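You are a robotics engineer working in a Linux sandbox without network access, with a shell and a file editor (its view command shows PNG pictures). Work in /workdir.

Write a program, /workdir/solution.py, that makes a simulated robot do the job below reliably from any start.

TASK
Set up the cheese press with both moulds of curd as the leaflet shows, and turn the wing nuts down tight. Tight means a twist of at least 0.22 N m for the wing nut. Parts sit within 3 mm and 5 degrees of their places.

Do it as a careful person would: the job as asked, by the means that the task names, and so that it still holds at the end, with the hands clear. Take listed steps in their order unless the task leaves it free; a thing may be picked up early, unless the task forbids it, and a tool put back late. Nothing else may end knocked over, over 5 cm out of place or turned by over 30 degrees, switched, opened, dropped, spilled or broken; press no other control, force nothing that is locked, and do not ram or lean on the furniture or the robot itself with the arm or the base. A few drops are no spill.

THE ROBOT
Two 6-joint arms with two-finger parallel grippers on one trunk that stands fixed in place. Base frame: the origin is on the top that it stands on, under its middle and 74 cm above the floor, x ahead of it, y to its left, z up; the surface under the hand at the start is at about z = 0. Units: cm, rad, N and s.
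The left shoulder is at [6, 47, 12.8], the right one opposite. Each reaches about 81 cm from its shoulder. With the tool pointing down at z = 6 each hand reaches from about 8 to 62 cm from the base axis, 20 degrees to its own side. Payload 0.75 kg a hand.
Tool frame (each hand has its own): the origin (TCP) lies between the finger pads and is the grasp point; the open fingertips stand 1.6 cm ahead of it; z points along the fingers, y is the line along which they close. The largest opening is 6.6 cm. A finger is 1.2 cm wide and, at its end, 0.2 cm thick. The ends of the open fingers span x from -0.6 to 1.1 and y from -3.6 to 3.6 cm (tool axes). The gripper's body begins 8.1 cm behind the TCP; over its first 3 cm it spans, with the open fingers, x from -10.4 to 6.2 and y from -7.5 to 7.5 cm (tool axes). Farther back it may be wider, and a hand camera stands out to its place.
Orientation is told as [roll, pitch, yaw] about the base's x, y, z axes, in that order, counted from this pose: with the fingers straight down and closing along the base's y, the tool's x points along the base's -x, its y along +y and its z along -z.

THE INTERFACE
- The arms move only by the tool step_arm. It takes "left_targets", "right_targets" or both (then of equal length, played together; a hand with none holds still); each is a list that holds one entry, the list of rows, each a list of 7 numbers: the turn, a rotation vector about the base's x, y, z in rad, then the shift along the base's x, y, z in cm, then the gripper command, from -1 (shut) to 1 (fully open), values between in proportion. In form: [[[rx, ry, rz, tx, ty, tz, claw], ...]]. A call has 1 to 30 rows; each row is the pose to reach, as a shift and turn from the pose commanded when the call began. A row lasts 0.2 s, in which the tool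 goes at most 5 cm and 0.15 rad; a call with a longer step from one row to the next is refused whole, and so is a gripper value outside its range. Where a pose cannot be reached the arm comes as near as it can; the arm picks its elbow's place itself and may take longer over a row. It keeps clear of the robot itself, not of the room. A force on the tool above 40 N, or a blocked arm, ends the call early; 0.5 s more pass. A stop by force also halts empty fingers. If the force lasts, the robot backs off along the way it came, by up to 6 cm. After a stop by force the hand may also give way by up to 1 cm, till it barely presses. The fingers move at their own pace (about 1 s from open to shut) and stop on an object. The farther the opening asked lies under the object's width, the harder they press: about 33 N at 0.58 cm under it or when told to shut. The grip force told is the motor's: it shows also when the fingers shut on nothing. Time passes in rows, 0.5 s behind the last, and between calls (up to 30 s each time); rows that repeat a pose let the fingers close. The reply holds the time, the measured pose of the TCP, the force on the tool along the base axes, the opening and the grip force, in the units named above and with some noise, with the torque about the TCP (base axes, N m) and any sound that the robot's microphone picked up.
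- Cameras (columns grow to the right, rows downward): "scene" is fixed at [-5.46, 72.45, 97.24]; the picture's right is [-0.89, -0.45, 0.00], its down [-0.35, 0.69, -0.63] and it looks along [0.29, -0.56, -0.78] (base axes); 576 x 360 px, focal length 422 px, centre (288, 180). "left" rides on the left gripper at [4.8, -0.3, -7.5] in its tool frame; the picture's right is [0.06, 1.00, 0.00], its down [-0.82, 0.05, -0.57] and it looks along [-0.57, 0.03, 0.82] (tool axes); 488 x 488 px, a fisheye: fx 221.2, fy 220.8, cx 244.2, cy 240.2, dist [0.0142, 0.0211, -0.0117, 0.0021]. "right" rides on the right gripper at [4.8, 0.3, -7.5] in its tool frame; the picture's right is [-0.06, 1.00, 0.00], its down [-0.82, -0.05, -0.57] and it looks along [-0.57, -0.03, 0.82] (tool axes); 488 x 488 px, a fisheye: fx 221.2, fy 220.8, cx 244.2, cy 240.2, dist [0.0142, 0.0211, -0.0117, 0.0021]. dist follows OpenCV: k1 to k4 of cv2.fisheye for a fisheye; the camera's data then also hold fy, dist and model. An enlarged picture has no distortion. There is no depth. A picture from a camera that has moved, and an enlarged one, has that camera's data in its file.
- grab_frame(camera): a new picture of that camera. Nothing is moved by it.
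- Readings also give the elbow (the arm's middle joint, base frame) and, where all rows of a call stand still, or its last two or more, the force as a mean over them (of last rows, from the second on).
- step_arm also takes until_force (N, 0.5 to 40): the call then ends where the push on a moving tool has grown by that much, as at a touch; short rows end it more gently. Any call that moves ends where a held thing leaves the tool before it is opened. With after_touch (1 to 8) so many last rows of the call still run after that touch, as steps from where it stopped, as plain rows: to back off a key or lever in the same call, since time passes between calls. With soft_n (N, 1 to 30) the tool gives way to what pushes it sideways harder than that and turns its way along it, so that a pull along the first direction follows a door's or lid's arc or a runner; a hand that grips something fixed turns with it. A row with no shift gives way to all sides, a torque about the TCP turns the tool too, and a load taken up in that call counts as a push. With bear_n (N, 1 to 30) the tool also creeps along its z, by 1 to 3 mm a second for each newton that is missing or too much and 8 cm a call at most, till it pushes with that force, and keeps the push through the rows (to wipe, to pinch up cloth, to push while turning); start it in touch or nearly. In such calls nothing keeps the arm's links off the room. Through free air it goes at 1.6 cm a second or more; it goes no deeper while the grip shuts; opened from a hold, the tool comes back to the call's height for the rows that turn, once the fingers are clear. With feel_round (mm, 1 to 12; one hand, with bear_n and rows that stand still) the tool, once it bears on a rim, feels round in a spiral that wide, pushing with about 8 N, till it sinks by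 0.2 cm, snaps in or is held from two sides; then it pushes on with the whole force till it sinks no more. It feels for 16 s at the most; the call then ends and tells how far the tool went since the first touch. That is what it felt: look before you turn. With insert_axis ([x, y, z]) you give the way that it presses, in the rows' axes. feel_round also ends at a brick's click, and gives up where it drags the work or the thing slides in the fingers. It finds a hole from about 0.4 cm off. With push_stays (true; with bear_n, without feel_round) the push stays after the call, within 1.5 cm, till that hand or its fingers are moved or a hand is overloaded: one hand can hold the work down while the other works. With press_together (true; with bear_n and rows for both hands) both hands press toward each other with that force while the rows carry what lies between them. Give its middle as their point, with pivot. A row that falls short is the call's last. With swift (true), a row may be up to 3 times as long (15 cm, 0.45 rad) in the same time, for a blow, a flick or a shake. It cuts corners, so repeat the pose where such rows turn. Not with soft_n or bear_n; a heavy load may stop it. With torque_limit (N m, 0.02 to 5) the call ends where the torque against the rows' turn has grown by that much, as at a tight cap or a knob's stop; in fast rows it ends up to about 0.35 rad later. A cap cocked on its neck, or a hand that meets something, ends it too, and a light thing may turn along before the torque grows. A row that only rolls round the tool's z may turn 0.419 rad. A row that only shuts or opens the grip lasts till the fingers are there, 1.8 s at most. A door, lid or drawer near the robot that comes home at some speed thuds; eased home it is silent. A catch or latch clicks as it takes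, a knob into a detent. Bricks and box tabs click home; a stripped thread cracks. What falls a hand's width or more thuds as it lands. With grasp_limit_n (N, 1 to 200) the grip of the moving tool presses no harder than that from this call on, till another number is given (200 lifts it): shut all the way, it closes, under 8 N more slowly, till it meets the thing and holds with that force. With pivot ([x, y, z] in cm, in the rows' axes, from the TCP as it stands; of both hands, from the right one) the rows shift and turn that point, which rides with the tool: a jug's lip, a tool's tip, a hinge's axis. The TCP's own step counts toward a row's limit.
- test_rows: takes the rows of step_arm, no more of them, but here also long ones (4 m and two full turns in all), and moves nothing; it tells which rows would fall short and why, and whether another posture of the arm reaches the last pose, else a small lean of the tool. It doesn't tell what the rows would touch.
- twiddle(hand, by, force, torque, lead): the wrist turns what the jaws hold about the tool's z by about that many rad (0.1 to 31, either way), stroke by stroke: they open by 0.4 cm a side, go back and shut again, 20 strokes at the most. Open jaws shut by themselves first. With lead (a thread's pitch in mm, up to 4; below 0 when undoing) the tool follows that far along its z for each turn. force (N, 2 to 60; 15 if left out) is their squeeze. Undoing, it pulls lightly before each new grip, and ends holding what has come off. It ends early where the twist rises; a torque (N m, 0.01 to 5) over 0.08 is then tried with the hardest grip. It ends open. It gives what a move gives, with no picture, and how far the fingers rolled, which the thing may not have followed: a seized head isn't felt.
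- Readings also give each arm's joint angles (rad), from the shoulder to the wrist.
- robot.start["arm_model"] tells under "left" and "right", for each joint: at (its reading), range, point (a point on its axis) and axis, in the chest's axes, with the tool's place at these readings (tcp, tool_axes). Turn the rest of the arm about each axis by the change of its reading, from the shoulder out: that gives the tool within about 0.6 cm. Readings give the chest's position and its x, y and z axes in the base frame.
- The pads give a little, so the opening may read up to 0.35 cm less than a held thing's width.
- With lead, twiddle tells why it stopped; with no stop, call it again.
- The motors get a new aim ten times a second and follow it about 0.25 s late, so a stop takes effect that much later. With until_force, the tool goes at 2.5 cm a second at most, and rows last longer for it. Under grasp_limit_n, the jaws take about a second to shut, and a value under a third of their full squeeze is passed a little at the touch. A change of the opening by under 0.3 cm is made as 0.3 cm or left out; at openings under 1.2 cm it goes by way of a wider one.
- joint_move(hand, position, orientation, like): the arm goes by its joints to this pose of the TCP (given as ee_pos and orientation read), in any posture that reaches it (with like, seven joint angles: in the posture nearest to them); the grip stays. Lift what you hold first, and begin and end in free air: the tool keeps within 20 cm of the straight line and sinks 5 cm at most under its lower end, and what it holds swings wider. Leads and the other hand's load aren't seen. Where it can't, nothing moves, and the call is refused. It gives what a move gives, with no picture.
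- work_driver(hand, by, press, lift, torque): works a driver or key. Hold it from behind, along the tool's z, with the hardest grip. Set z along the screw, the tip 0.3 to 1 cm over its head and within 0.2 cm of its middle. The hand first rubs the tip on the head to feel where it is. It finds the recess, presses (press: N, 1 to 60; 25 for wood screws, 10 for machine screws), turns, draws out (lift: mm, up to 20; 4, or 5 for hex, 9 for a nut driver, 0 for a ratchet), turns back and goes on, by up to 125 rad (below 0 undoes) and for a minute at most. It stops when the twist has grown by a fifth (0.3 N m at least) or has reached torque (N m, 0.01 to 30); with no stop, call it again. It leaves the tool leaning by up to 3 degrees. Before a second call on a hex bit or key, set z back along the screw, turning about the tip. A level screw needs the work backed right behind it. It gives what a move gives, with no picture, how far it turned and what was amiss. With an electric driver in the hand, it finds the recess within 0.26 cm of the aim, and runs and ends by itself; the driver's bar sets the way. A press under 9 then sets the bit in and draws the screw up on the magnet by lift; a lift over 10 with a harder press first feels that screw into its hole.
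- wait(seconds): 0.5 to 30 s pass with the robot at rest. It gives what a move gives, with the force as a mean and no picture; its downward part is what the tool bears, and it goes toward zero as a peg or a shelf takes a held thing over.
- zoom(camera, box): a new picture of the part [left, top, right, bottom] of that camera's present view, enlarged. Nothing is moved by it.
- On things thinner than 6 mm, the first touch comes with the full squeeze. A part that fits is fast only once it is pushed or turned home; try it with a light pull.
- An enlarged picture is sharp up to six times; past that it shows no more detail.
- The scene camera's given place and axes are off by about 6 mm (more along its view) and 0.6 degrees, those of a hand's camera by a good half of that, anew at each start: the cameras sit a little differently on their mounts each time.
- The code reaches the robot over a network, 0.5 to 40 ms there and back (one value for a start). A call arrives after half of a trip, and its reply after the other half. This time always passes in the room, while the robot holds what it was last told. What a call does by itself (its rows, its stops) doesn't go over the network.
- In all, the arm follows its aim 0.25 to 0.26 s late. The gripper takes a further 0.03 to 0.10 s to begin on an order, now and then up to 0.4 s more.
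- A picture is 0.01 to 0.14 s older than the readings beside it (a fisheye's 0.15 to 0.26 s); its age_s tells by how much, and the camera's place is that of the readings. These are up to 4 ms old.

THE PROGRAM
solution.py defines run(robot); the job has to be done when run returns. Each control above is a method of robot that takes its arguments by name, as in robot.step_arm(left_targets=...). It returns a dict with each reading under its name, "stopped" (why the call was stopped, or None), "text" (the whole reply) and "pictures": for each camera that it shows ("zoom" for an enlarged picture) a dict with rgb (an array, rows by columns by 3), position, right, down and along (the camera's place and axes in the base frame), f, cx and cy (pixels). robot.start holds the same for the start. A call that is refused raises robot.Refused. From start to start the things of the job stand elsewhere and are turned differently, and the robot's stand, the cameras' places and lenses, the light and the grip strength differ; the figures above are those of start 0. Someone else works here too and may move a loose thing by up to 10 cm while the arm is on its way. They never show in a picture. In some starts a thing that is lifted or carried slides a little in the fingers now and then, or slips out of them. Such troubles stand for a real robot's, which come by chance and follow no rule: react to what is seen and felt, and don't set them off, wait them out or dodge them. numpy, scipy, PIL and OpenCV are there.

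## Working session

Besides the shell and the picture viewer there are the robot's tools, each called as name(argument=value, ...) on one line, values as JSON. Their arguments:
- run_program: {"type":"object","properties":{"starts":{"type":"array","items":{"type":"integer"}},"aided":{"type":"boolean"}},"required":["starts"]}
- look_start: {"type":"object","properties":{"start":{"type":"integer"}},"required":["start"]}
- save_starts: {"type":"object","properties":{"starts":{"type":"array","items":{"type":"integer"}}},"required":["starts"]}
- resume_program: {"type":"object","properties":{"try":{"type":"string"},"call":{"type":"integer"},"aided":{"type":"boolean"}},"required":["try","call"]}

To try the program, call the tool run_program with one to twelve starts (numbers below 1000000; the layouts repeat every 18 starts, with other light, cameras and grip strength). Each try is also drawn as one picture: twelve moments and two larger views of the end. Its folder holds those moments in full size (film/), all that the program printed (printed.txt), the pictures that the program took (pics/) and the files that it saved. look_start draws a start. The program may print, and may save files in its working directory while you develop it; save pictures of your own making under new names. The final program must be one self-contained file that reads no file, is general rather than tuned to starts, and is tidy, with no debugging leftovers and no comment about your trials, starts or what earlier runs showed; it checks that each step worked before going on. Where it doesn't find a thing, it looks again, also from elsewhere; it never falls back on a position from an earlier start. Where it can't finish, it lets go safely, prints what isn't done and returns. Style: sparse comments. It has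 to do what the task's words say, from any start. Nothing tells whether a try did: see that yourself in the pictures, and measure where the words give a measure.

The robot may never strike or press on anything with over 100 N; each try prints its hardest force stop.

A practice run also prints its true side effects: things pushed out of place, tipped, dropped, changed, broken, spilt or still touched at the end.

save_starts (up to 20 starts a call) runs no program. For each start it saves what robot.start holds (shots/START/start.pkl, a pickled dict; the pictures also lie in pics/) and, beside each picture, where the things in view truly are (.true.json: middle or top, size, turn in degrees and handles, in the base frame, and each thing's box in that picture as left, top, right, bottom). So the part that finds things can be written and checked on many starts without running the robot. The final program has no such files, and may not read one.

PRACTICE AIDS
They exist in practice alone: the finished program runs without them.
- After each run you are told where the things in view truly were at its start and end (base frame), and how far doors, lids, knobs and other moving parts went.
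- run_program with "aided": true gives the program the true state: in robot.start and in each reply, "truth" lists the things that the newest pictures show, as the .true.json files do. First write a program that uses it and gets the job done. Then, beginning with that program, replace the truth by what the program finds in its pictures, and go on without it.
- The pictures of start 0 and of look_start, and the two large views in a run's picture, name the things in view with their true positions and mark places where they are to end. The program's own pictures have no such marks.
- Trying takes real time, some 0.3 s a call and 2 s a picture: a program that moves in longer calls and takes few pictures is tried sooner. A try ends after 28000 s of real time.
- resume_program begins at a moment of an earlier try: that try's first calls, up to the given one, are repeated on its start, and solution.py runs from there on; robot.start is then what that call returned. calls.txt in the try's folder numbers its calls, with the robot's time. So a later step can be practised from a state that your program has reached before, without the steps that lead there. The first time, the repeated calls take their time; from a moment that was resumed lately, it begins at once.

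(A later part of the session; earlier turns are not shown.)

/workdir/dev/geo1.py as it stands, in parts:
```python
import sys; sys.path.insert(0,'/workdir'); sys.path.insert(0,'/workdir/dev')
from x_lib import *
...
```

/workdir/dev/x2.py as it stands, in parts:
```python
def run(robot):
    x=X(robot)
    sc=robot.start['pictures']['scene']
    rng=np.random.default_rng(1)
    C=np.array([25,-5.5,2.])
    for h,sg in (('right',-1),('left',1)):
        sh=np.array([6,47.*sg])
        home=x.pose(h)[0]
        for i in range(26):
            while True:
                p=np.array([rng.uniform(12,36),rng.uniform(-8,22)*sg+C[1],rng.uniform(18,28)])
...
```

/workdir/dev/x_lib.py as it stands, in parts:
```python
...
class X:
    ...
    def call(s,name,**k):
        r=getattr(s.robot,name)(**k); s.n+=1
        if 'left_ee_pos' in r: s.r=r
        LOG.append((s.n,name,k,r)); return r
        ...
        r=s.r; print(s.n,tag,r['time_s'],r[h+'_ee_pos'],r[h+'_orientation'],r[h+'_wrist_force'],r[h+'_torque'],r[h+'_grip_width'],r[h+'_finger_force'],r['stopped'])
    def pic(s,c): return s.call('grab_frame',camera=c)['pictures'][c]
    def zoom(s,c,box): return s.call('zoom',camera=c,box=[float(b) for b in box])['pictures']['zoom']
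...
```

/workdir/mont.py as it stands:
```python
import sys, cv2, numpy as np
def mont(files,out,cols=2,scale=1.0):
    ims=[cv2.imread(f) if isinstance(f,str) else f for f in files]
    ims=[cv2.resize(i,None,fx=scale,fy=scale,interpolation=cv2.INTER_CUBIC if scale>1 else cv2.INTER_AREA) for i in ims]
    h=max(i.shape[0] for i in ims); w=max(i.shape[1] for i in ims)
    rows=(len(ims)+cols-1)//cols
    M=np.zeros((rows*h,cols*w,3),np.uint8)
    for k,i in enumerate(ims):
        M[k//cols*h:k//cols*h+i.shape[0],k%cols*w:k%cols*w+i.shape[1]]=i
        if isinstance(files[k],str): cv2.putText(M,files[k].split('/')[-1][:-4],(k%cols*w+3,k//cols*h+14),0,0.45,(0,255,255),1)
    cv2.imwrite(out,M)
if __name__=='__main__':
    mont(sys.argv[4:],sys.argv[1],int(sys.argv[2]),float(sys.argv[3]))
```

run_program(starts=[7,25,43])

```text
start 7: the program ran to its end; ended at 184 s after 142 calls; force stops 0; side effects: none; picture: runs/004_start7/film.png
truly, at the start (base frame, cm): whey pan middle [12.8, 19.7, 1.2], turned -97.0 degrees; press bar middle [40.4, -33.0, 1.0], turned -90.0 degrees; cheese mould middle [31.5, 15.5, 2.6], turned -113.0 degrees; follower middle [29.7, 33.1, 2.0], turned -93.0 degrees; press spring middle [15.1, -26.5, 1.5], turned -66.0 degrees; spring collar middle [21.2, -35.6, 0.5], turned -96.0 degrees; cheese mould middle [26.4, 24.8, 2.6], turned -71.0 degrees; follower middle [21.9, 38.0, 2.0], turned -72.0 degrees; press spring middle [24.0, -23.4, 1.5], turned -84.0 degrees; spring collar middle [32.2, -24.4, 0.5], turned -123.0 degrees; wing nut middle [7.2, -32.6, 1.3], turned -87.0 degrees; wing nut middle [34.0, -46.6, 1.3], turned -94.0 degrees; leaflet middle [49.0, 13.3, 13.3], turned -94.0 degrees; water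 jug middle [63.0, -55.0, 10.5], turned -75.0 degrees
truly, at the end (base frame, cm): whey pan middle [12.8, 19.7, 1.2], turned -97.0 degrees; press bar middle [40.4, -33.0, 1.0], turned -90.0 degrees; cheese mould middle [31.5, 15.5, 2.6], turned -113.0 degrees; follower middle [29.7, 33.1, 2.0], turned -93.0 degrees; press spring middle [15.1, -26.5, 1.5], turned -66.0 degrees; spring collar middle [21.2, -35.6, 0.5], turned -96.0 degrees; cheese mould middle [26.4, 24.8, 2.6], turned -71.0 degrees; follower middle [21.9, 38.0, 2.0], turned -72.0 degrees; press spring middle [24.0, -23.4, 1.5], turned -84.0 degrees; spring collar middle [32.2, -24.4, 0.5], turned -123.0 degrees; wing nut middle [7.2, -32.6, 1.3], turned -87.0 degrees; wing nut middle [34.0, -46.6, 1.3], turned -94.0 degrees; leaflet middle [49.0, 13.3, 13.3], turned -94.0 degrees
.9, -1.9, -0.3] [0.0, -0.01, -0.05] 6.61 0.0 None
80  115.0 [26.89, 7.5, 23.26] [-0.031, 0.014, -1.604] [-1.6, 4.1, -2.0] [-0.04, 0.0, 0.0] 6.61 0.1 None
82  118.7 [21.93, 14.62, 20.03] [0.032, -0.014, 0.242] [2.3, -3.0, 0.7] [-0.03, 0.03, -0.01] 6.61 0.1 None
84  123.0 [12.55, 1.4, 27.7] [-0.035, 0.012, -2.018] [-0.7, 5.6, -2.9] [-0.01, -0.02, 0.07] 6.61 0.0 None
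86  124.9 [26.22, 10.01, 23.89] [-0.002, 0.014, -1.466] [2.5, -4.1, 3.2] [0.04, 0.02, -0.03] 6.61 0.1 None
88  126.8 [20.89, 1.81, 19.56] [-0.003, -0.012, -2.021] [-1.0, 3.7, -1.1] [0.03, 0.01, 0.01] 6.61 0.0 None
90  129.8 [26.65, 11.58, 25.17] [0.026, 0.005, -0.768] [1.9, -3.4, 1.2] [-0.04, 0.01, 0.01] 6.61 0.0 None
92  133.1 [19.13, 10.28, 20.65] [-0.035, -0.014, -2.402] [0.1, -3.3, 2.0] [-0.01, 0.03, -0.02] 6.61 0.0 None
94  134.6 [24.17, 5.22, 18.66] [0.003, 0.005, -2.049] [-0.4, 2.7, -1.7] [0.03, 0.0, -0.01] 6.61 0.1 None
96  136.2 [15.75, 7.63, 20.21] [-0.004, 0.002, -2.339] [0.4, -3.1, 0.4] [-0.05, 0.04, 0.02] 6.61 0.1 None
98  138.9 [15.09, -2.36, 19.14] [0.03, 0.01, -1.122] [-0.9, 3.9, -2.2] [-0.06, 0.03, -0.02] 6.61 0.1 None
100  140.6 [13.94, 8.29, 24.53] [0.002, -0.003, -1.07] [1.1, -3.5, 0.5] [-0.05, -0.03, -0.03] 6.61 0.1 None
102  143.6 [13.16, -0.18, 24.98] [-0.023, -0.011, -2.372] [-1.2, 4.0, -2.1] [0.03, 0.0, 0.03] 6.61 0.0 None
104  147.7 [16.71, -1.43, 22.67] [0.035, -0.004, -0.284] [-0.2, -1.8, 0.9] [0.02, 0.0, -0.03] 6.61 0.1 None
106  149.6 [13.91, 15.61, 24.4] [0.003, -0.006, -0.082] [0.6, -2.4, 0.4] [0.05, -0.02, -0.01] 6.61 0.1 None
108  153.6 [20.12, 9.52, 18.71] [-0.039, 0.013, -2.134] [-1.6, 2.4, -1.8] [0.04, 0.04, 0.01] 6.61 0.2 None
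110  155.9 [18.97, 2.82, 23.59] [0.016, 0.005, -1.293] [-1.3, 4.2, -1.5] [-0.02, 0.01, -0.04] 6.61 0.1 None
112  157.2 [21.88, 3.45, 27.6] [0.004, 0.006, -1.328] [-1.7, 3.9, -2.8] [-0.01, -0.03, 0.04] 6.61 0.1 None
114  158.7 [25.42, 5.14, 19.72] [-0.01, 0.009, -1.419] [2.2, -3.0, 1.9] [0.03, 0.04, 0.04] 6.61 0.2 None
116  160.4 [15.95, 16.12, 19.11] [-0.005, -0.014, -1.648] [0.9, -2.1, 1.2] [0.05, 0.0, 0.0] 6.61 0.1 None
121  168.1 [12.63, 17.94, 11.46] [-0.002, 0.017, -1.576] [-0.4, 3.9, -1.3] [-0.04, 0.03, 0.0] 6.61 0.0 None
127  173.9 [14.7, 19.14, 7.74] [-0.005, 0.0, -0.302] [-0.7, -0.3, 1.3] [0.05, -0.01, 0.05] 6.61 0.1 None
133  178.2 [28.01, 23.52, 11.89] [0.004, 0.004, -0.796] [0.0, 0.5, 0.6] [0.02, 0.05, -0.03] 6.61 0.0 None
139  182.7 [23.82, 37.29, 9.91] [-0.003, 0.002, -0.4] [0.1, -1.0, 0.7] [0.0, 0.03, 0.02] 6.61 0.0 None

start 25: the program ran to its end; ended at 184 s after 142 calls; force stops 0; side effects: none; picture: runs/004_start25/film.png
truly, at the start (base frame, cm): whey pan middle [12.9, 19.7, 1.2], turned -97.0 degrees; press bar middle [40.4, -33.0, 1.0], turned -90.0 degrees; cheese mould middle [31.5, 15.5, 2.6], turned -113.0 degrees; follower middle [29.7, 33.1, 2.0], turned -93.0 degrees; press spring middle [15.1, -26.5, 1.5], turned -66.0 degrees; spring collar middle [21.2, -35.6, 0.5], turned -96.0 degrees; cheese mould middle [26.4, 24.8, 2.6], turned -72.0 degrees; follower middle [21.9, 38.0, 2.0], turned -72.0 degrees; press spring middle [24.0, -23.4, 1.5], turned -84.0 degrees; spring collar middle [32.2, -24.4, 0.5], turned -123.0 degrees; wing nut middle [7.2, -32.6, 1.3], turned -87.0 degrees; wing nut middle [34.0, -46.6, 1.3], turned -94.0 degrees; leaflet middle [49.0, 13.3, 13.3], turned -94.0 degrees
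truly, at the end (base frame, cm): whey pan middle [12.9, 19.7, 1.2], turned -97.0 degrees; press bar middle [40.4, -33.0, 1.0], turned -90.0 degrees; cheese mould middle [31.5, 15.5, 2.6], turned -113.0 degrees; follower middle [29.7, 33.1, 2.0], turned -93.0 degrees; press spring middle [15.1, -26.5, 1.5], turned -66.0 degrees; spring collar middle [21.2, -35.6, 0.5], turned -96.0 degrees; cheese mould middle [26.4, 24.8, 2.6], turned -72.0 degrees; follower middle [21.9, 38.0, 2.0], turned -72.0 degrees; press spring middle [24.0, -23.4, 1.5], turned -84.0 degrees; spring collar middle [32.2, -24.4, 0.5], turned -123.0 degrees; wing nut middle [7.2, -32.6, 1.3], turned -87.0 degrees; wing nut middle [34.0, -46.6, 1.3], turned -94.0 degrees; leaflet middle [49.0, 13.3, 13.3], turned -94.0 degrees
.8, -2.1, 0.8] [-0.04, 0.04, -0.01] 6.59 0.1 None
80  115.2 [27.04, 7.58, 23.28] [-0.037, 0.016, -1.606] [-1.3, 3.0, -1.0] [-0.02, -0.01, 0.03] 6.59 0.1 None
82  119.0 [21.8, 14.63, 19.97] [0.038, -0.018, 0.239] [2.0, -2.7, 0.1] [0.03, 0.01, -0.01] 6.59 0.1 None
84  123.3 [12.47, 1.45, 27.84] [-0.035, 0.016, -2.021] [-1.2, 5.1, -3.6] [0.0, -0.04, 0.04] 6.59 0.1 None
86  125.2 [26.4, 10.43, 23.93] [-0.002, 0.011, -1.457] [1.7, -1.6, 1.2] [-0.01, -0.01, -0.06] 6.59 0.1 None
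88  127.2 [20.87, 1.39, 19.61] [-0.008, -0.008, -2.021] [-1.4, 4.2, -1.4] [0.03, 0.04, 0.02] 6.59 0.0 None
90  130.1 [26.38, 11.57, 25.01] [0.028, 0.004, -0.766] [1.9, -3.2, 0.3] [-0.03, 0.02, -0.05] 6.59 0.1 None
92  133.4 [19.2, 10.31, 20.83] [-0.032, -0.016, -2.405] [1.4, -2.4, 0.8] [0.08, -0.01, 0.02] 6.59 0.0 None
94  134.9 [24.02, 5.13, 18.21] [0.005, 0.006, -2.047] [-2.0, 3.8, -1.5] [0.01, 0.05, -0.04] 6.59 0.0 None
96  136.6 [16.1, 7.61, 20.61] [-0.009, 0.0, -2.346] [0.6, -4.3, 1.3] [0.01, 0.02, 0.01] 6.59 0.0 None
98  139.3 [14.9, -2.21, 19.16] [0.033, 0.004, -1.122] [-0.2, 5.1, -1.7] [-0.02, 0.07, 0.0] 6.59 0.1 None
100  141.1 [14.1, 7.93, 24.2] [0.003, 0.009, -1.07] [1.6, -3.8, 0.3] [-0.03, -0.03, -0.01] 6.59 0.0 None
102  144.0 [13.19, -0.02, 25.24] [-0.026, -0.014, -2.365] [-0.9, 4.6, -2.5] [0.01, -0.03, 0.02] 6.59 0.1 None
104  148.2 [16.55, -1.18, 22.61] [0.037, -0.003, -0.288] [-1.1, 4.3, -1.3] [0.02, -0.01, -0.03] 6.59 0.1 None
106  150.1 [13.83, 15.07, 24.46] [0.0, -0.005, -0.087] [1.1, -3.0, 0.9] [0.05, -0.02, -0.05] 6.59 0.0 None
108  154.0 [20.04, 9.83, 18.88] [-0.035, 0.007, -2.126] [-1.9, 2.4, -0.6] [0.03, -0.01, 0.03] 6.59 0.0 None
110  156.2 [19.09, 2.99, 23.4] [0.016, 0.007, -1.302] [-0.3, 4.2, -1.6] [-0.02, 0.02, -0.06] 6.59 0.1 None
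112  157.5 [21.85, 3.57, 27.63] [-0.005, 0.005, -1.325] [-1.9, 3.9, -2.4] [0.0, 0.01, 0.02] 6.59 0.0 None
114  159.0 [25.53, 4.67, 19.82] [-0.007, 0.012, -1.416] [1.4, -4.4, 1.3] [0.03, 0.06, 0.02] 6.59 0.1 None
116  160.8 [15.68, 16.25, 18.88] [0.0, -0.017, -1.648] [1.5, -3.8, 0.7] [0.03, 0.0, 0.03] 6.59 0.0 None
121  168.4 [12.73, 17.69, 11.82] [-0.003, 0.005, -1.571] [0.3, -0.4, 1.2] [0.04, 0.04, -0.03] 6.59 0.1 None
127  174.4 [14.68, 19.44, 7.59] [0.005, 0.003, -0.297] [0.0, 1.0, -0.8] [0.01, -0.02, 0.02] 6.59 0.1 None
133  178.7 [27.91, 23.4, 11.96] [-0.002, -0.003, -0.806] [0.1, -0.1, 2.0] [0.01, 0.04, -0.02] 6.59 0.0 None
139  183.2 [23.79, 37.26, 9.87] [-0.002, -0.002, -0.4] [-0.3, 0.1, 0.9] [0.06, 0.02, 0.0] 6.59 0.0 None

start 43: the program ran to its end; ended at 184 s after 142 calls; force stops 0; side effects: none; picture: runs/004_start43/film.png
truly, at the start (base frame, cm): whey pan middle [12.8, 19.7, 1.2], turned -97.0 degrees; press bar middle [40.4, -33.0, 1.0], turned -90.0 degrees; cheese mould middle [31.5, 15.5, 2.6], turned -113.0 degrees; follower middle [29.7, 33.1, 2.0], turned -93.0 degrees; press spring middle [15.1, -26.5, 1.5], turned -66.0 degrees; spring collar middle [21.2, -35.6, 0.5], turned -96.0 degrees; cheese mould middle [26.4, 24.8, 2.6], turned -71.0 degrees; follower middle [21.9, 38.0, 2.0], turned -72.0 degrees; press spring middle [24.0, -23.4, 1.5], turned -84.0 degrees; spring collar middle [32.2, -24.4, 0.5], turned -123.0 degrees; wing nut middle [7.2, -32.6, 1.3], turned -87.0 degrees; wing nut middle [34.0, -46.6, 1.3], turned -94.0 degrees; leaflet middle [49.0, 13.3, 13.3], turned -94.0 degrees; water jug middle [63.0, -55.0, 10.5], turned -75.0 degrees
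truly, at the end (base frame, cm): whey pan middle [12.8, 19.7, 1.2], turned -97.0 degrees; press bar middle [40.4, -33.0, 1.0], turned -90.0 degrees; cheese mould middle [31.5, 15.5, 2.6], turned -113.0 degrees; follower middle [29.7, 33.1, 2.0], turned -93.0 degrees; press spring middle [15.1, -26.5, 1.5], turned -66.0 degrees; spring collar middle [21.2, -35.6, 0.5], turned -96.0 degrees; cheese mould middle [26.4, 24.8, 2.6], turned -71.0 degrees; follower middle [21.9, 38.0, 2.0], turned -72.0 degrees; press spring middle [24.0, -23.4, 1.5], turned -84.0 degrees; spring collar middle [32.2, -24.4, 0.5], turned -123.0 degrees; wing nut middle [7.2, -32.6, 1.3], turned -87.0 degrees; wing nut middle [34.0, -46.6, 1.3], turned -94.0 degrees; leaflet middle [49.0, 13.3, 13.3], turned -94.0 degrees
.038, -0.016, 0.054] [0.5, -1.4, 0.0] [-0.06, 0.03, -0.04] 6.6 0.0 None
80  114.9 [27.01, 7.69, 23.54] [-0.047, 0.009, -1.609] [-1.7, 2.9, -1.6] [-0.01, 0.03, 0.0] 6.6 0.1 None
82  118.6 [21.91, 14.61, 20.07] [0.037, -0.013, 0.241] [1.2, -3.9, 0.8] [0.02, 0.02, -0.05] 6.6 0.0 None
84  123.0 [12.38, 1.36, 27.72] [-0.033, 0.016, -2.019] [-0.7, 4.3, -1.3] [-0.01, -0.02, 0.0] 6.6 0.0 None
86  124.9 [26.42, 10.5, 23.99] [-0.005, 0.007, -1.459] [2.0, -3.3, 1.3] [0.04, 0.02, -0.06] 6.6 0.2 None
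88  126.8 [21.15, 1.19, 19.65] [-0.003, -0.012, -2.016] [-1.2, 4.6, -1.3] [0.0, -0.03, 0.04] 6.6 0.1 None
90  129.7 [26.21, 11.69, 24.92] [0.028, 0.01, -0.773] [2.6, -3.7, 2.0] [-0.04, 0.02, -0.02] 6.6 0.1 None
92  133.0 [19.17, 10.31, 20.47] [-0.035, -0.014, -2.405] [1.6, -2.9, 1.0] [0.02, -0.01, 0.02] 6.6 0.0 None
94  134.6 [24.14, 5.23, 18.6] [0.004, 0.005, -2.049] [-1.7, 3.2, -0.7] [-0.03, -0.02, 0.01] 6.6 0.1 None
96  136.1 [15.82, 7.4, 20.65] [-0.005, 0.001, -2.344] [0.7, -3.5, 1.7] [0.01, -0.02, 0.05] 6.6 0.2 None
98  138.8 [14.87, -2.2, 19.18] [0.03, 0.003, -1.117] [-0.7, 4.6, -2.1] [-0.03, 0.02, -0.04] 6.6 0.0 None
100  140.5 [14.0, 8.06, 24.18] [0.004, 0.007, -1.068] [1.6, -3.4, 1.2] [-0.03, -0.06, -0.04] 6.6 0.0 None
102  143.5 [13.45, -0.06, 24.98] [-0.028, -0.014, -2.372] [-0.5, 4.9, -2.0] [-0.05, 0.03, 0.04] 6.6 0.0 None
104  147.6 [16.54, -1.17, 22.77] [0.04, -0.003, -0.286] [-2.1, 5.1, -2.5] [-0.01, 0.03, -0.02] 6.6 0.0 None
106  149.5 [13.64, 15.24, 24.47] [0.004, -0.007, -0.078] [0.9, -2.4, 0.8] [0.04, 0.02, -0.05] 6.6 0.1 None
108  153.4 [20.29, 9.58, 18.77] [-0.044, 0.012, -2.141] [-1.2, 2.8, -1.8] [0.01, 0.02, 0.03] 6.6 0.1 None
110  155.8 [19.07, 3.03, 23.43] [0.016, 0.005, -1.29] [-1.3, 4.2, -2.4] [-0.07, 0.03, -0.02] 6.6 0.0 None
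112  157.1 [21.89, 3.65, 27.82] [0.005, 0.005, -1.328] [-2.4, 4.1, -3.8] [0.03, -0.01, 0.07] 6.6 0.0 None
114  158.6 [25.47, 4.87, 19.84] [-0.009, 0.01, -1.419] [2.4, -3.6, 1.0] [0.02, -0.02, 0.02] 6.6 0.0 None
116  160.3 [15.56, 16.31, 18.64] [0.0, -0.014, -1.649] [0.7, -3.2, 1.0] [0.04, 0.01, 0.0] 6.6 0.1 None
121  168.0 [12.54, 18.03, 11.48] [0.0, 0.014, -1.577] [-1.0, 3.2, -1.0] [-0.04, 0.01, -0.06] 6.6 0.0 None
127  173.7 [14.55, 19.31, 7.78] [0.003, 0.004, -0.295] [-0.4, 0.6, 0.7] [0.03, -0.01, 0.01] 6.6 0.1 None
133  178.1 [27.76, 23.33, 11.91] [0.005, 0.0, -0.803] [0.6, 0.0, 1.0] [-0.01, -0.01, -0.02] 6.6 0.0 None
139  182.5 [23.66, 37.41, 9.83] [0.004, 0.007, -0.393] [-1.1, 0.8, 0.2] [0.0, 0.03, 0.02] 6.6 0.0 None
```

```bash
cd /workdir; p=runs/004_start7/pics; z=($(ls $p/*_zoom.png)); python3 mont.py tmp/a.png 3 1.1 ${z[@]:0:3};  python3 mont.py tmp/b.png 4 1 ${z[@]:3:4}
```

```text
(no output)
```

View /workdir/tmp/a.png

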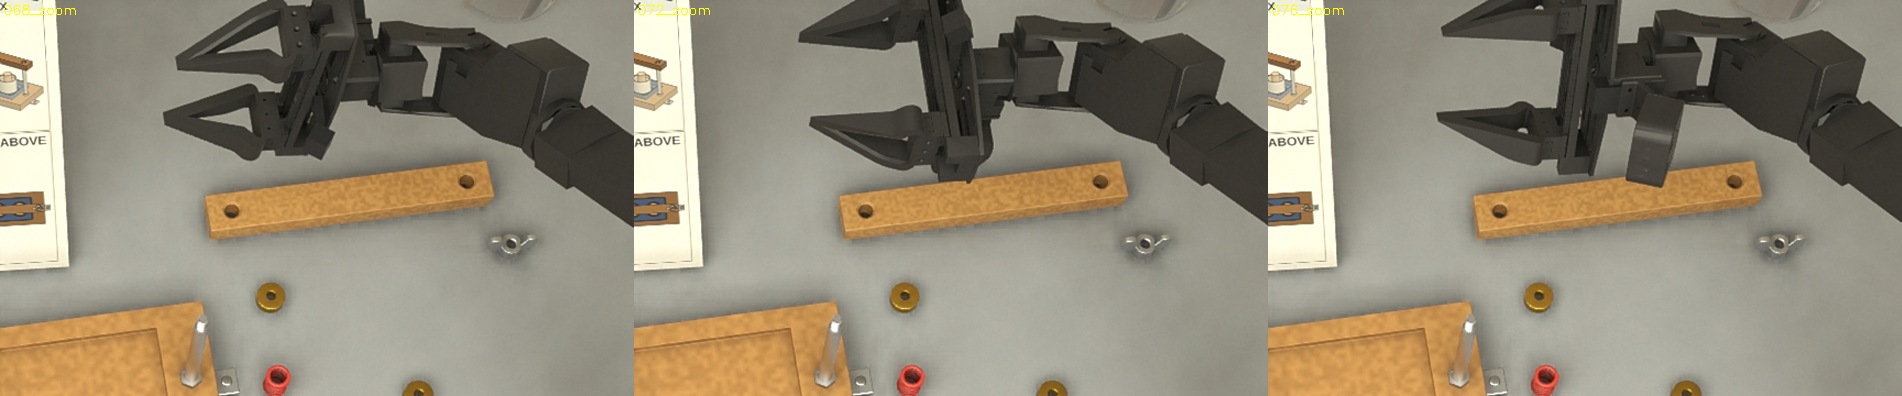

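View /workdir/tmp/b.png

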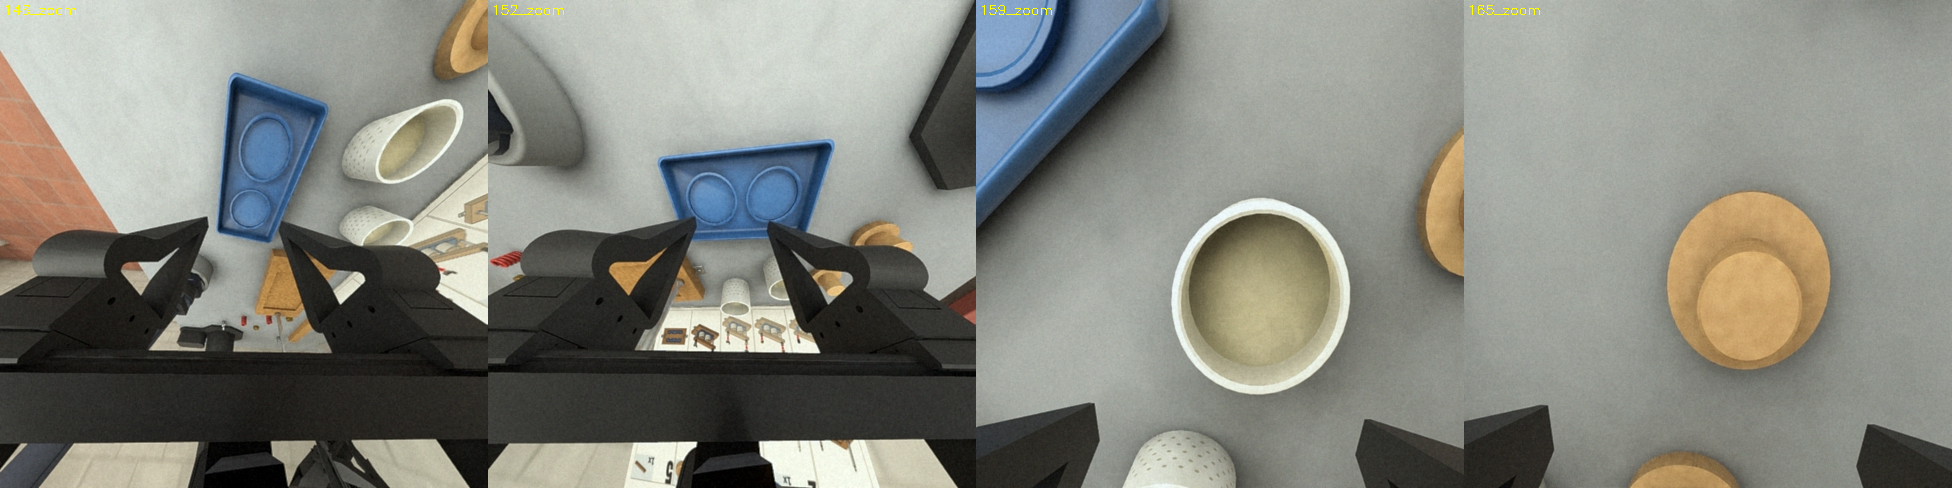

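```bash
cd /workdir; cat > dev/core0.py <<'E'
import numpy as np, cv2, pickle, json
from scipy.spatial.transform import Rotation as Rot
def rot(v): return Rot.from_rotvec(v).as_matrix()
def frame(R=None,p=(0,0,0)):
    T=np.eye(4); T[:3,3]=p
    if R is not None: T[:3,:3]=R
    return T
def apply(T,P): return P@T[:3,:3].T+T[:3,3]
inv=np.linalg.inv
class Pic:
    def __init__(s,d):
        s.raw=d['rgb']; s.rgb=d['rgb'].astype(np.float32)
        s.f=d['f'];s.fy=d.get('fy',d['f']);s.c=np.array([d['cx'],d['cy']]);s.dist=d.get('dist')
        U,_,V=np.linalg.svd(np.column_stack([d['right'],d['down'],d['along']]))
        s.T=frame(U@V,d['position'])
        L=np.log(cv2.GaussianBlur(s.rgb,(0,0),0.6)+8)
        s.L=L
    def project(s,P):
        x,y,z=P[...,0],P[...,1],P[...,2]
        if s.dist is not None:
            r=np.hypot(x,y)+1e-9;t=np.arctan2(r,z);k=s.dist;t2=t*t
            m=t*(1+t2*(k[0]+t2*(k[1]+t2*(k[2]+t2*k[3]))))/r
        else: m=1/np.maximum(z,1e-3)
        return np.stack([s.f*m*x,s.fy*m*y],-1)+s.c
    def sample(s,img,uv):
        uv=uv.astype(np.float32)-0.5
        return cv2.remap(img,uv[...,0],uv[...,1],cv2.INTER_LINEAR,borderMode=cv2.BORDER_REPLICATE)
    def inside(s,uv,m=3):
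        h,w=s.rgb.shape[:2]
        ok=(uv[:,0]>m)&(uv[:,0]<w-m)&(uv[:,1]>m)&(uv[:,1]<h-m)
        if s.dist is not None: ok&=np.linalg.norm(uv-s.c,axis=1)<236
        return ok
def load(f):
    p={k:(np.array(v) if isinstance(v,list) else v) for k,v in json.load(open(f+'.json')).items()}
    p['rgb']=cv2.imread(f+'.png')[:,:,::-1].copy(); return Pic(p)
def line(a,b,n,trim=0.04):
    a=np.array(a,float);b=np.array(b,float);t=np.linspace(trim,1-trim,n)[:,None]
    return a+t*(b-a),np.tile((b-a)/np.linalg.norm(b-a),(n,1))
def circle(c,r,n,a0=0,a1=2*np.pi):
    a=a0+(np.arange(n)+.5)/n*(a1-a0);u=np.stack([np.cos(a),np.sin(a),0*a],1)
    return np.array(c)+r*u,np.stack([-u[:,1],u[:,0],0*a],1)
def sides(c,r,z0,z1,eye,n):
    d=np.array(eye[:2])-c[:2];D=np.linalg.norm(d);a=np.arctan2(d[1],d[0]);b=np.arccos(min(r/D,1))
    out=[]
    for sg in(1,-1):
        p=np.array(c[:2])+r*np.array([np.cos(a+sg*b),np.sin(a+sg*b)])
        out.append(line([*p,z0],[*p,z1],n) if sg>0 else line([*p,z1],[*p,z0],n))
    return out
def measure(pic,Pc,Tc,kinds,reach,near=True):
    uv=pic.project(Pc);t=pic.project(Pc+0.01*Tc)-uv;t/=np.linalg.norm(t,axis=1,keepdims=True)+1e-12
    n=np.stack([-t[:,1],t[:,0]],1)
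    ss=np.arange(-reach-1,reach+1.01,0.5)
    G=uv[:,None]+ss[None,:,None]*n[:,None]
    prof=sum(pic.sample(pic.L,G+k*t[:,None]) for k in(-1,0,1))/3
    d=prof[:,2:]-prof[:,:-2];ss=ss[1:-1]
    sc=np.where((np.abs(kinds).sum(1)>0)[:,None],np.einsum('nsc,nc->ns',d,kinds),np.linalg.norm(d,axis=2)/1.7)
    pk=(sc[:,1:-1]>=sc[:,2:])&(sc[:,1:-1]>sc[:,:-2])
    w=np.where(pk,np.minimum(sc[:,1:-1],0.15)*np.exp(-0.5*(ss[1:-1]/(reach*0.8))**2),0)
    j=w.argmax(1)+1;i=np.arange(len(j))
    a,b,c=sc[i,j-1],sc[i,j],sc[i,j+1]
    off=ss[j]+0.25*(a-c)/np.minimum(a-2*b+c,-1e-6)
    ok=pic.inside(uv)&(w.max(1)>0.015)
    dark=prof.mean(2)[i[:,None],np.clip(j[:,None]+1+np.array([-6,6]),0,prof.shape[1]-1)].min(1)<np.log(58)
    return uv+off[:,None]*n,n,ok&~dark,np.minimum(b/0.08,1)
def draw(pic,uv,ok=None,e=None,scale=2):
    im=cv2.resize(pic.raw[:,:,::-1].copy(),None,fx=scale,fy=scale,interpolation=cv2.INTER_CUBIC)
    for i,u in enumerate(uv):
        if np.abs(u).max()<2000: cv2.circle(im,tuple((u*scale*4-2).astype(int)),4,(0,255,0) if ok is None or ok[i] else (0,0,255),-1,shift=2)
    return im
E
cat > dev/cal1.py <<'E'
import sys; sys.path[:0]=['/workdir','/workdir/dev']
from core0 import *
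from mont import mont
from scipy.optimize import least_squares
WOOD=np.array([1,0,-1.]);ANY=np.zeros(3)
G0=dict(w=7,l=13,h=2.2,rw=5.15,rl=8.65,ry=11,rr=0.6,zs=14.4,sr=.4,zt=16.2,tr=.28,ty=11)
def press(g,eye,coarse=False):
    C=[]
    def add(c,k): C.append((c[0],c[1],np.tile(k,(len(c[0]),1))))
    cs=np.array([[1,-1],[1,1],[-1,1],[-1,-1]])
    for i in range(4):
        a,b=cs[i],cs[(i+1)%4];m=(a+b)/2;S=np.array([g['w'],g['l']])
        vis=(eye[:2]-m*S)@m>0
        n=30 if i%2==0 else 18
        add(line([*(a*S),0 if vis else g['h']],[*(b*S),0 if vis else g['h']],n),-WOOD)
        if not coarse:
            if vis and (eye[:2]-m*S)@m>3: add(line([*(a*S),g['h']],[*(b*S),g['h']],n),ANY)
            S=np.array([g['rw'],g['rl']])
            add(line([*(a*S),g['h']],[*(b*S),g['h']],n//2),ANY)
    if not coarse:
      for sg in(1,-1):
        c=np.array([0,sg*g['ry']])
        for l in sides(c,g['rr'],4,g['zs']-.3,eye,14): add(l,ANY)
        for l in sides(c,g['sr'],g['zs']+.5,g['zt']-.4,eye,4): add(l,ANY)
        if np.linalg.norm(eye[:2]-c)<10:
            add(circle([*c,g['zt']],g['tr'],12),ANY)
    return [np.concatenate(z) for z in zip(*C)]
def step(T,x): return T@frame(rot(x[:3]),x[3:])
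def fit(pic,T,g):
    # T: camera in press frame
    for reach,dof,coarse in((30,3,1),(20,3,1),(10,6,1),(5,6,1),(3,6,0),(2,6,0),(2,6,0)):
        P,Tn,K=press(g,T[:3,3],coarse);Ti=inv(T);Pc=apply(Ti,P)
        e,n,ok,w=measure(pic,Pc,Tn@Ti[:3,:3].T,K,reach)
        def res(x):
            xx=np.zeros(6);xx[:dof]=x
            return np.r_[(((pic.project(apply(inv(step(np.eye(4),xx)),Pc[ok]))-e[ok])*n[ok]).sum(1))*w[ok],x/np.array([.1]*3+[1]*3)[:dof]*reach/5]
        r=least_squares(res,np.zeros(dof),loss='cauchy',f_scale=reach/6)
        xx=np.zeros(6);xx[:dof]=r.x;T=step(T,xx)
    ok2=ok.copy();ok2[ok]=np.abs(r.fun[:-6])<0.7
    return T,ok2,pic.project(apply(inv(T),P))
def getlog(run):
    L=pickle.load(open(f'/workdir/runs/{run}/log.pkl','rb'));out=[];last=None
    for n,name,k,r in L:
        if 'left_ee_pos' in r: last=r
        if name=='grab_frame' and k['camera']!='scene': out.append((k['camera'],last,Pic(r['pictures'][k['camera']])))
    return out
if __name__=='__main__':
  for run in('004_start7','004_start25','004_start43'):
    D=getlog(run)[:52];ims=[];out=[]
    for h,r,pic in D:
        T0=inv(frame(None,[25.3,-5.2,0]))@pic.T
        T,ok,uv=fit(pic,T0,G0)
        out.append((h,r,T0,T,ok.sum()))
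        im=draw(pic,uv,ok,scale=1);cv2.putText(im,f'{len(out)-1} {ok.sum()}',(5,20),0,.6,(0,255,255),2);ims.append(im)
    pickle.dump(out,open(f'/workdir/tmp/{run}.pkl','wb'))
    print([o[4] for o in out])
    mont(ims[:4]+ims[26:30],'/workdir/tmp/a.png',4,1)
E
python3 dev/cal1.py
```

```text
[np.int64(161), np.int64(184), np.int64(178), np.int64(180), np.int64(190), np.int64(142), np.int64(190), np.int64(195), np.int64(182), np.int64(183), np.int64(185), np.int64(158), np.int64(162), np.int64(189), np.int64(164), np.int64(121), np.int64(201), np.int64(198), np.int64(128), np.int64(173), np.int64(187), np.int64(194), np.int64(161), np.int64(129), np.int64(152), np.int64(133), np.int64(156), np.int64(167), np.int64(149), np.int64(155), np.int64(133), np.int64(160), np.int64(180), np.int64(212), np.int64(155), np.int64(170), np.int64(228), np.int64(143), np.int64(170), np.int64(152), np.int64(183), np.int64(148), np.int64(177), np.int64(198), np.int64(167), np.int64(148), np.int64(158), np.int64(161), np.int64(181), np.int64(199), np.int64(207), np.int64(140)]
[np.int64(121), np.int64(203), np.int64(178), np.int64(180), np.int64(188), np.int64(147), np.int64(199), np.int64(212), np.int64(178), np.int64(184), np.int64(196), np.int64(163), np.int64(185), np.int64(183), np.int64(168), np.int64(133), np.int64(210), np.int64(203), np.int64(122), np.int64(178), np.int64(194), np.int64(202), np.int64(155), np.int64(88), np.int64(143), np.int64(132), np.int64(157), np.int64(160), np.int64(140), np.int64(161), np.int64(131), np.int64(162), np.int64(177), np.int64(223), np.int64(144), np.int64(161), np.int64(229), np.int64(151), np.int64(168), np.int64(154), np.int64(189), np.int64(159), np.int64(182), np.int64(195), np.int64(160), np.int64(150), np.int64(165), np.int64(162), np.int64(178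), np.int64(194), np.int64(202), np.int64(143)]
[np.int64(140), np.int64(181), np.int64(173), np.int64(184), np.int64(175), np.int64(140), np.int64(191), np.int64(207), np.int64(191), np.int64(180), np.int64(194), np.int64(169), np.int64(176), np.int64(191), np.int64(173), np.int64(159), np.int64(186), np.int64(207), np.int64(137), np.int64(160), np.int64(197), np.int64(180), np.int64(131), np.int64(101), np.int64(154), np.int64(126), np.int64(160), np.int64(165), np.int64(159), np.int64(159), np.int64(162), np.int64(161), np.int64(189), np.int64(225), np.int64(147), np.int64(185), np.int64(232), np.int64(145), np.int64(169), np.int64(157), np.int64(182), np.int64(149), np.int64(183), np.int64(198), np.int64(168), np.int64(162), np.int64(158), np.int64(167), np.int64(186), np.int64(195), np.int64(205), np.int64(116)]
```

View /workdir/tmp/a.png

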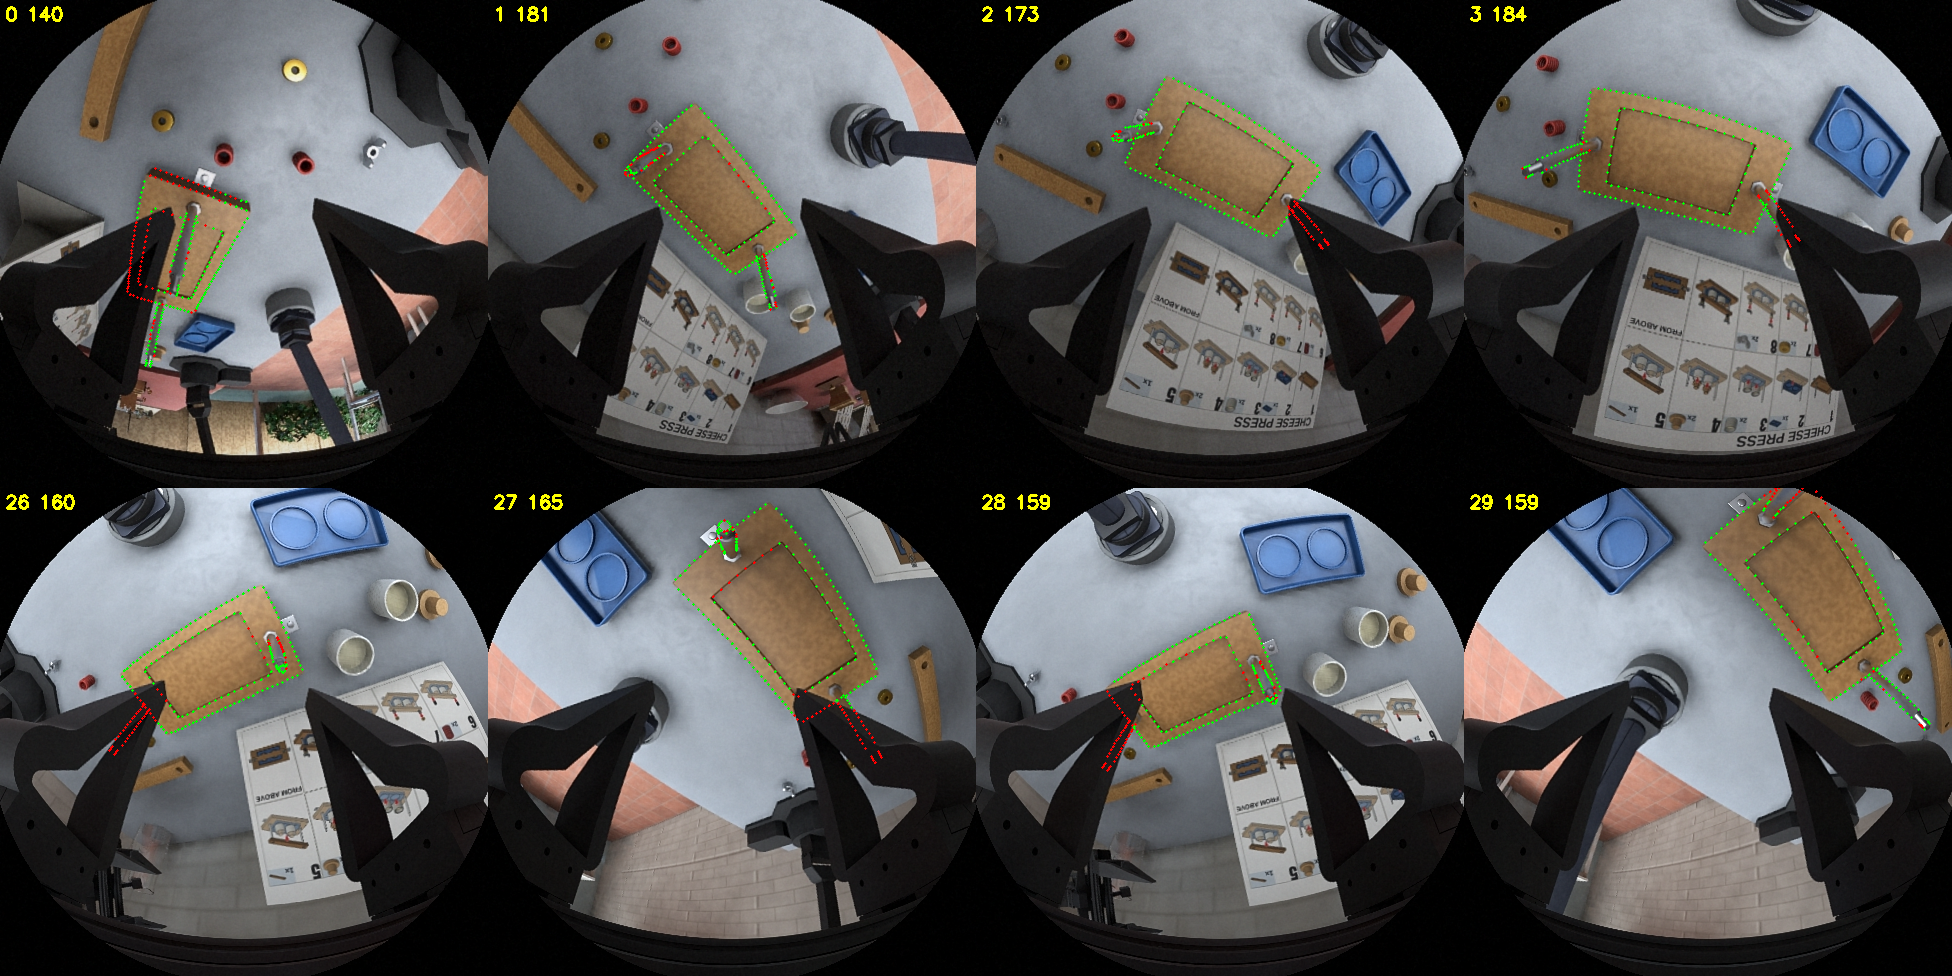

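```bash
cd /workdir; cat > dev/cal2.py <<'E'
import sys; sys.path[:0]=['/workdir','/workdir/dev']
from cal1 import *
items=[]
for run in('004_start7','004_start25','004_start43'):
    D=getlog(run)[:52];O=pickle.load(open(f'/workdir/tmp/{run}.pkl','rb'))
    items+=[[d[2],o[3],run] for d,o in zip(D,O) if o[4]>150][::2]
zs=[]
for n in('013','014','019','020','024','025','030','031'):
    pic=load(f'/workdir/runs/003_start7/pics/{n}_zoom')
    base={'013':'012','014':'012','019':'018','020':'018','024':'023','025':'023','030':'029','031':'029'}[n]
    fp=load(f'/workdir/runs/003_start7/pics/{base}_right')
    T,ok,uv=fit(fp,inv(frame(None,[25.3,-5.2,0]))@fp.T,G0)
    if n in('014','020','025','031'): items+=[[pic,T.copy(),'z']]*1
    zs.append((pic,T))
g=dict(G0);keys=['w','h','rw','rl','ry','rr','zt','tr','sr','cx','cy','f'];g.update(cx=0,cy=0,f=0)
for it in range(6):
    H=np.eye(len(keys))*1e-2;b=np.zeros(len(keys));rs=[]
    for item in items:
        pic,T,run=item
        def uvs(g,x):
            P,Tn,K=press(g,T[:3,3]);uv=pic.project(apply(inv(step(T,x)),P))
            return uv+((np.array([g['cx'],g['cy']])+(uv-pic.c)*g['f']/100) if run!='z' else 0)
        P,Tn,K=press(g,T[:3,3]);Ti=inv(T)
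        e,n,ok,w=measure(pic,apply(Ti,P),Tn@Ti[:3,:3].T,K,2.5 if run!='z' else 4)
        f=lambda g,x:((uvs(g,x)-e)*n).sum(1)[ok]
        r=f(g,np.zeros(6));rs+=list(r)
        try:
            Jx=np.stack([(f(g,np.eye(6)[i]*1e-4)-r)/1e-4 for i in range(6)],1)
            Jg=np.stack([(f({**g,k:g[k]+1e-4},np.zeros(6))-r)/1e-4 for k in keys],1)
        except Exception as ex: continue
        W=(w[ok]/np.sqrt(1+(r/.4)**2));Jx*=W[:,None];Jg*=W[:,None];r=r*W
        A=np.linalg.pinv(Jx);item[1]=step(T,-A@r)
        Jg2=Jg-Jx@(A@Jg);r2=r-Jx@(A@r);H+=Jg2.T@Jg2;b+=Jg2.T@r2
    H[-3:,-3:]+=np.eye(3)*1e7
    d=-np.linalg.solve(H,b)
    for k,v in zip(keys,d): g[k]+=v
    print({k:round(float(g[k]),3) for k in keys},np.median(np.abs(rs)))
ims=[]
for pic,T in zs:
    P,Tn,K=press(g,T[:3,3]);ims.append(draw(pic,pic.project(apply(inv(T),P)),scale=1))
mont(ims,'/workdir/tmp/a.png',4,1)
E
python3 dev/cal2.py
```

```text
{'w': 7.016, 'h': 2.016, 'rw': 5.165, 'rl': 8.652, 'ry': 10.924, 'rr': 0.584, 'zt': 15.897, 'tr': 0.293, 'sr': 0.395, 'cx': 0.0, 'cy': 0.0, 'f': -0.0} 0.24060993107277087
{'w': 7.022, 'h': 1.939, 'rw': 5.169, 'rl': 8.658, 'ry': 10.876, 'rr': 0.577, 'zt': 15.744, 'tr': 0.302, 'sr': 0.391, 'cx': 0.0, 'cy': 0.0, 'f': -0.0} 0.384272480678006
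{'w': 7.024, 'h': 1.913, 'rw': 5.171, 'rl': 8.66, 'ry': 10.855, 'rr': 0.575, 'zt': 15.659, 'tr': 0.308, 'sr': 0.39, 'cx': 0.0, 'cy': 0.0, 'f': -0.0} 0.2970777056067395
{'w': 7.024, 'h': 1.903, 'rw': 5.172, 'rl': 8.66, 'ry': 10.847, 'rr': 0.574, 'zt': 15.612, 'tr': 0.312, 'sr': 0.391, 'cx': 0.0, 'cy': 0.0, 'f': -0.0} 0.22537842593296134
{'w': 7.024, 'h': 1.896, 'rw': 5.172, 'rl': 8.659, 'ry': 10.844, 'rr': 0.574, 'zt': 15.579, 'tr': 0.316, 'sr': 0.392, 'cx': 0.0, 'cy': 0.0, 'f': -0.0} 0.1985550870901327
{'w': 7.023, 'h': 1.897, 'rw': 5.173, 'rl': 8.659, 'ry': 10.843, 'rr': 0.574, 'zt': 15.566, 'tr': 0.318, 'sr': 0.392, 'cx': 0.0, 'cy': 0.0, 'f': -0.0} 0.1883857904577152
```

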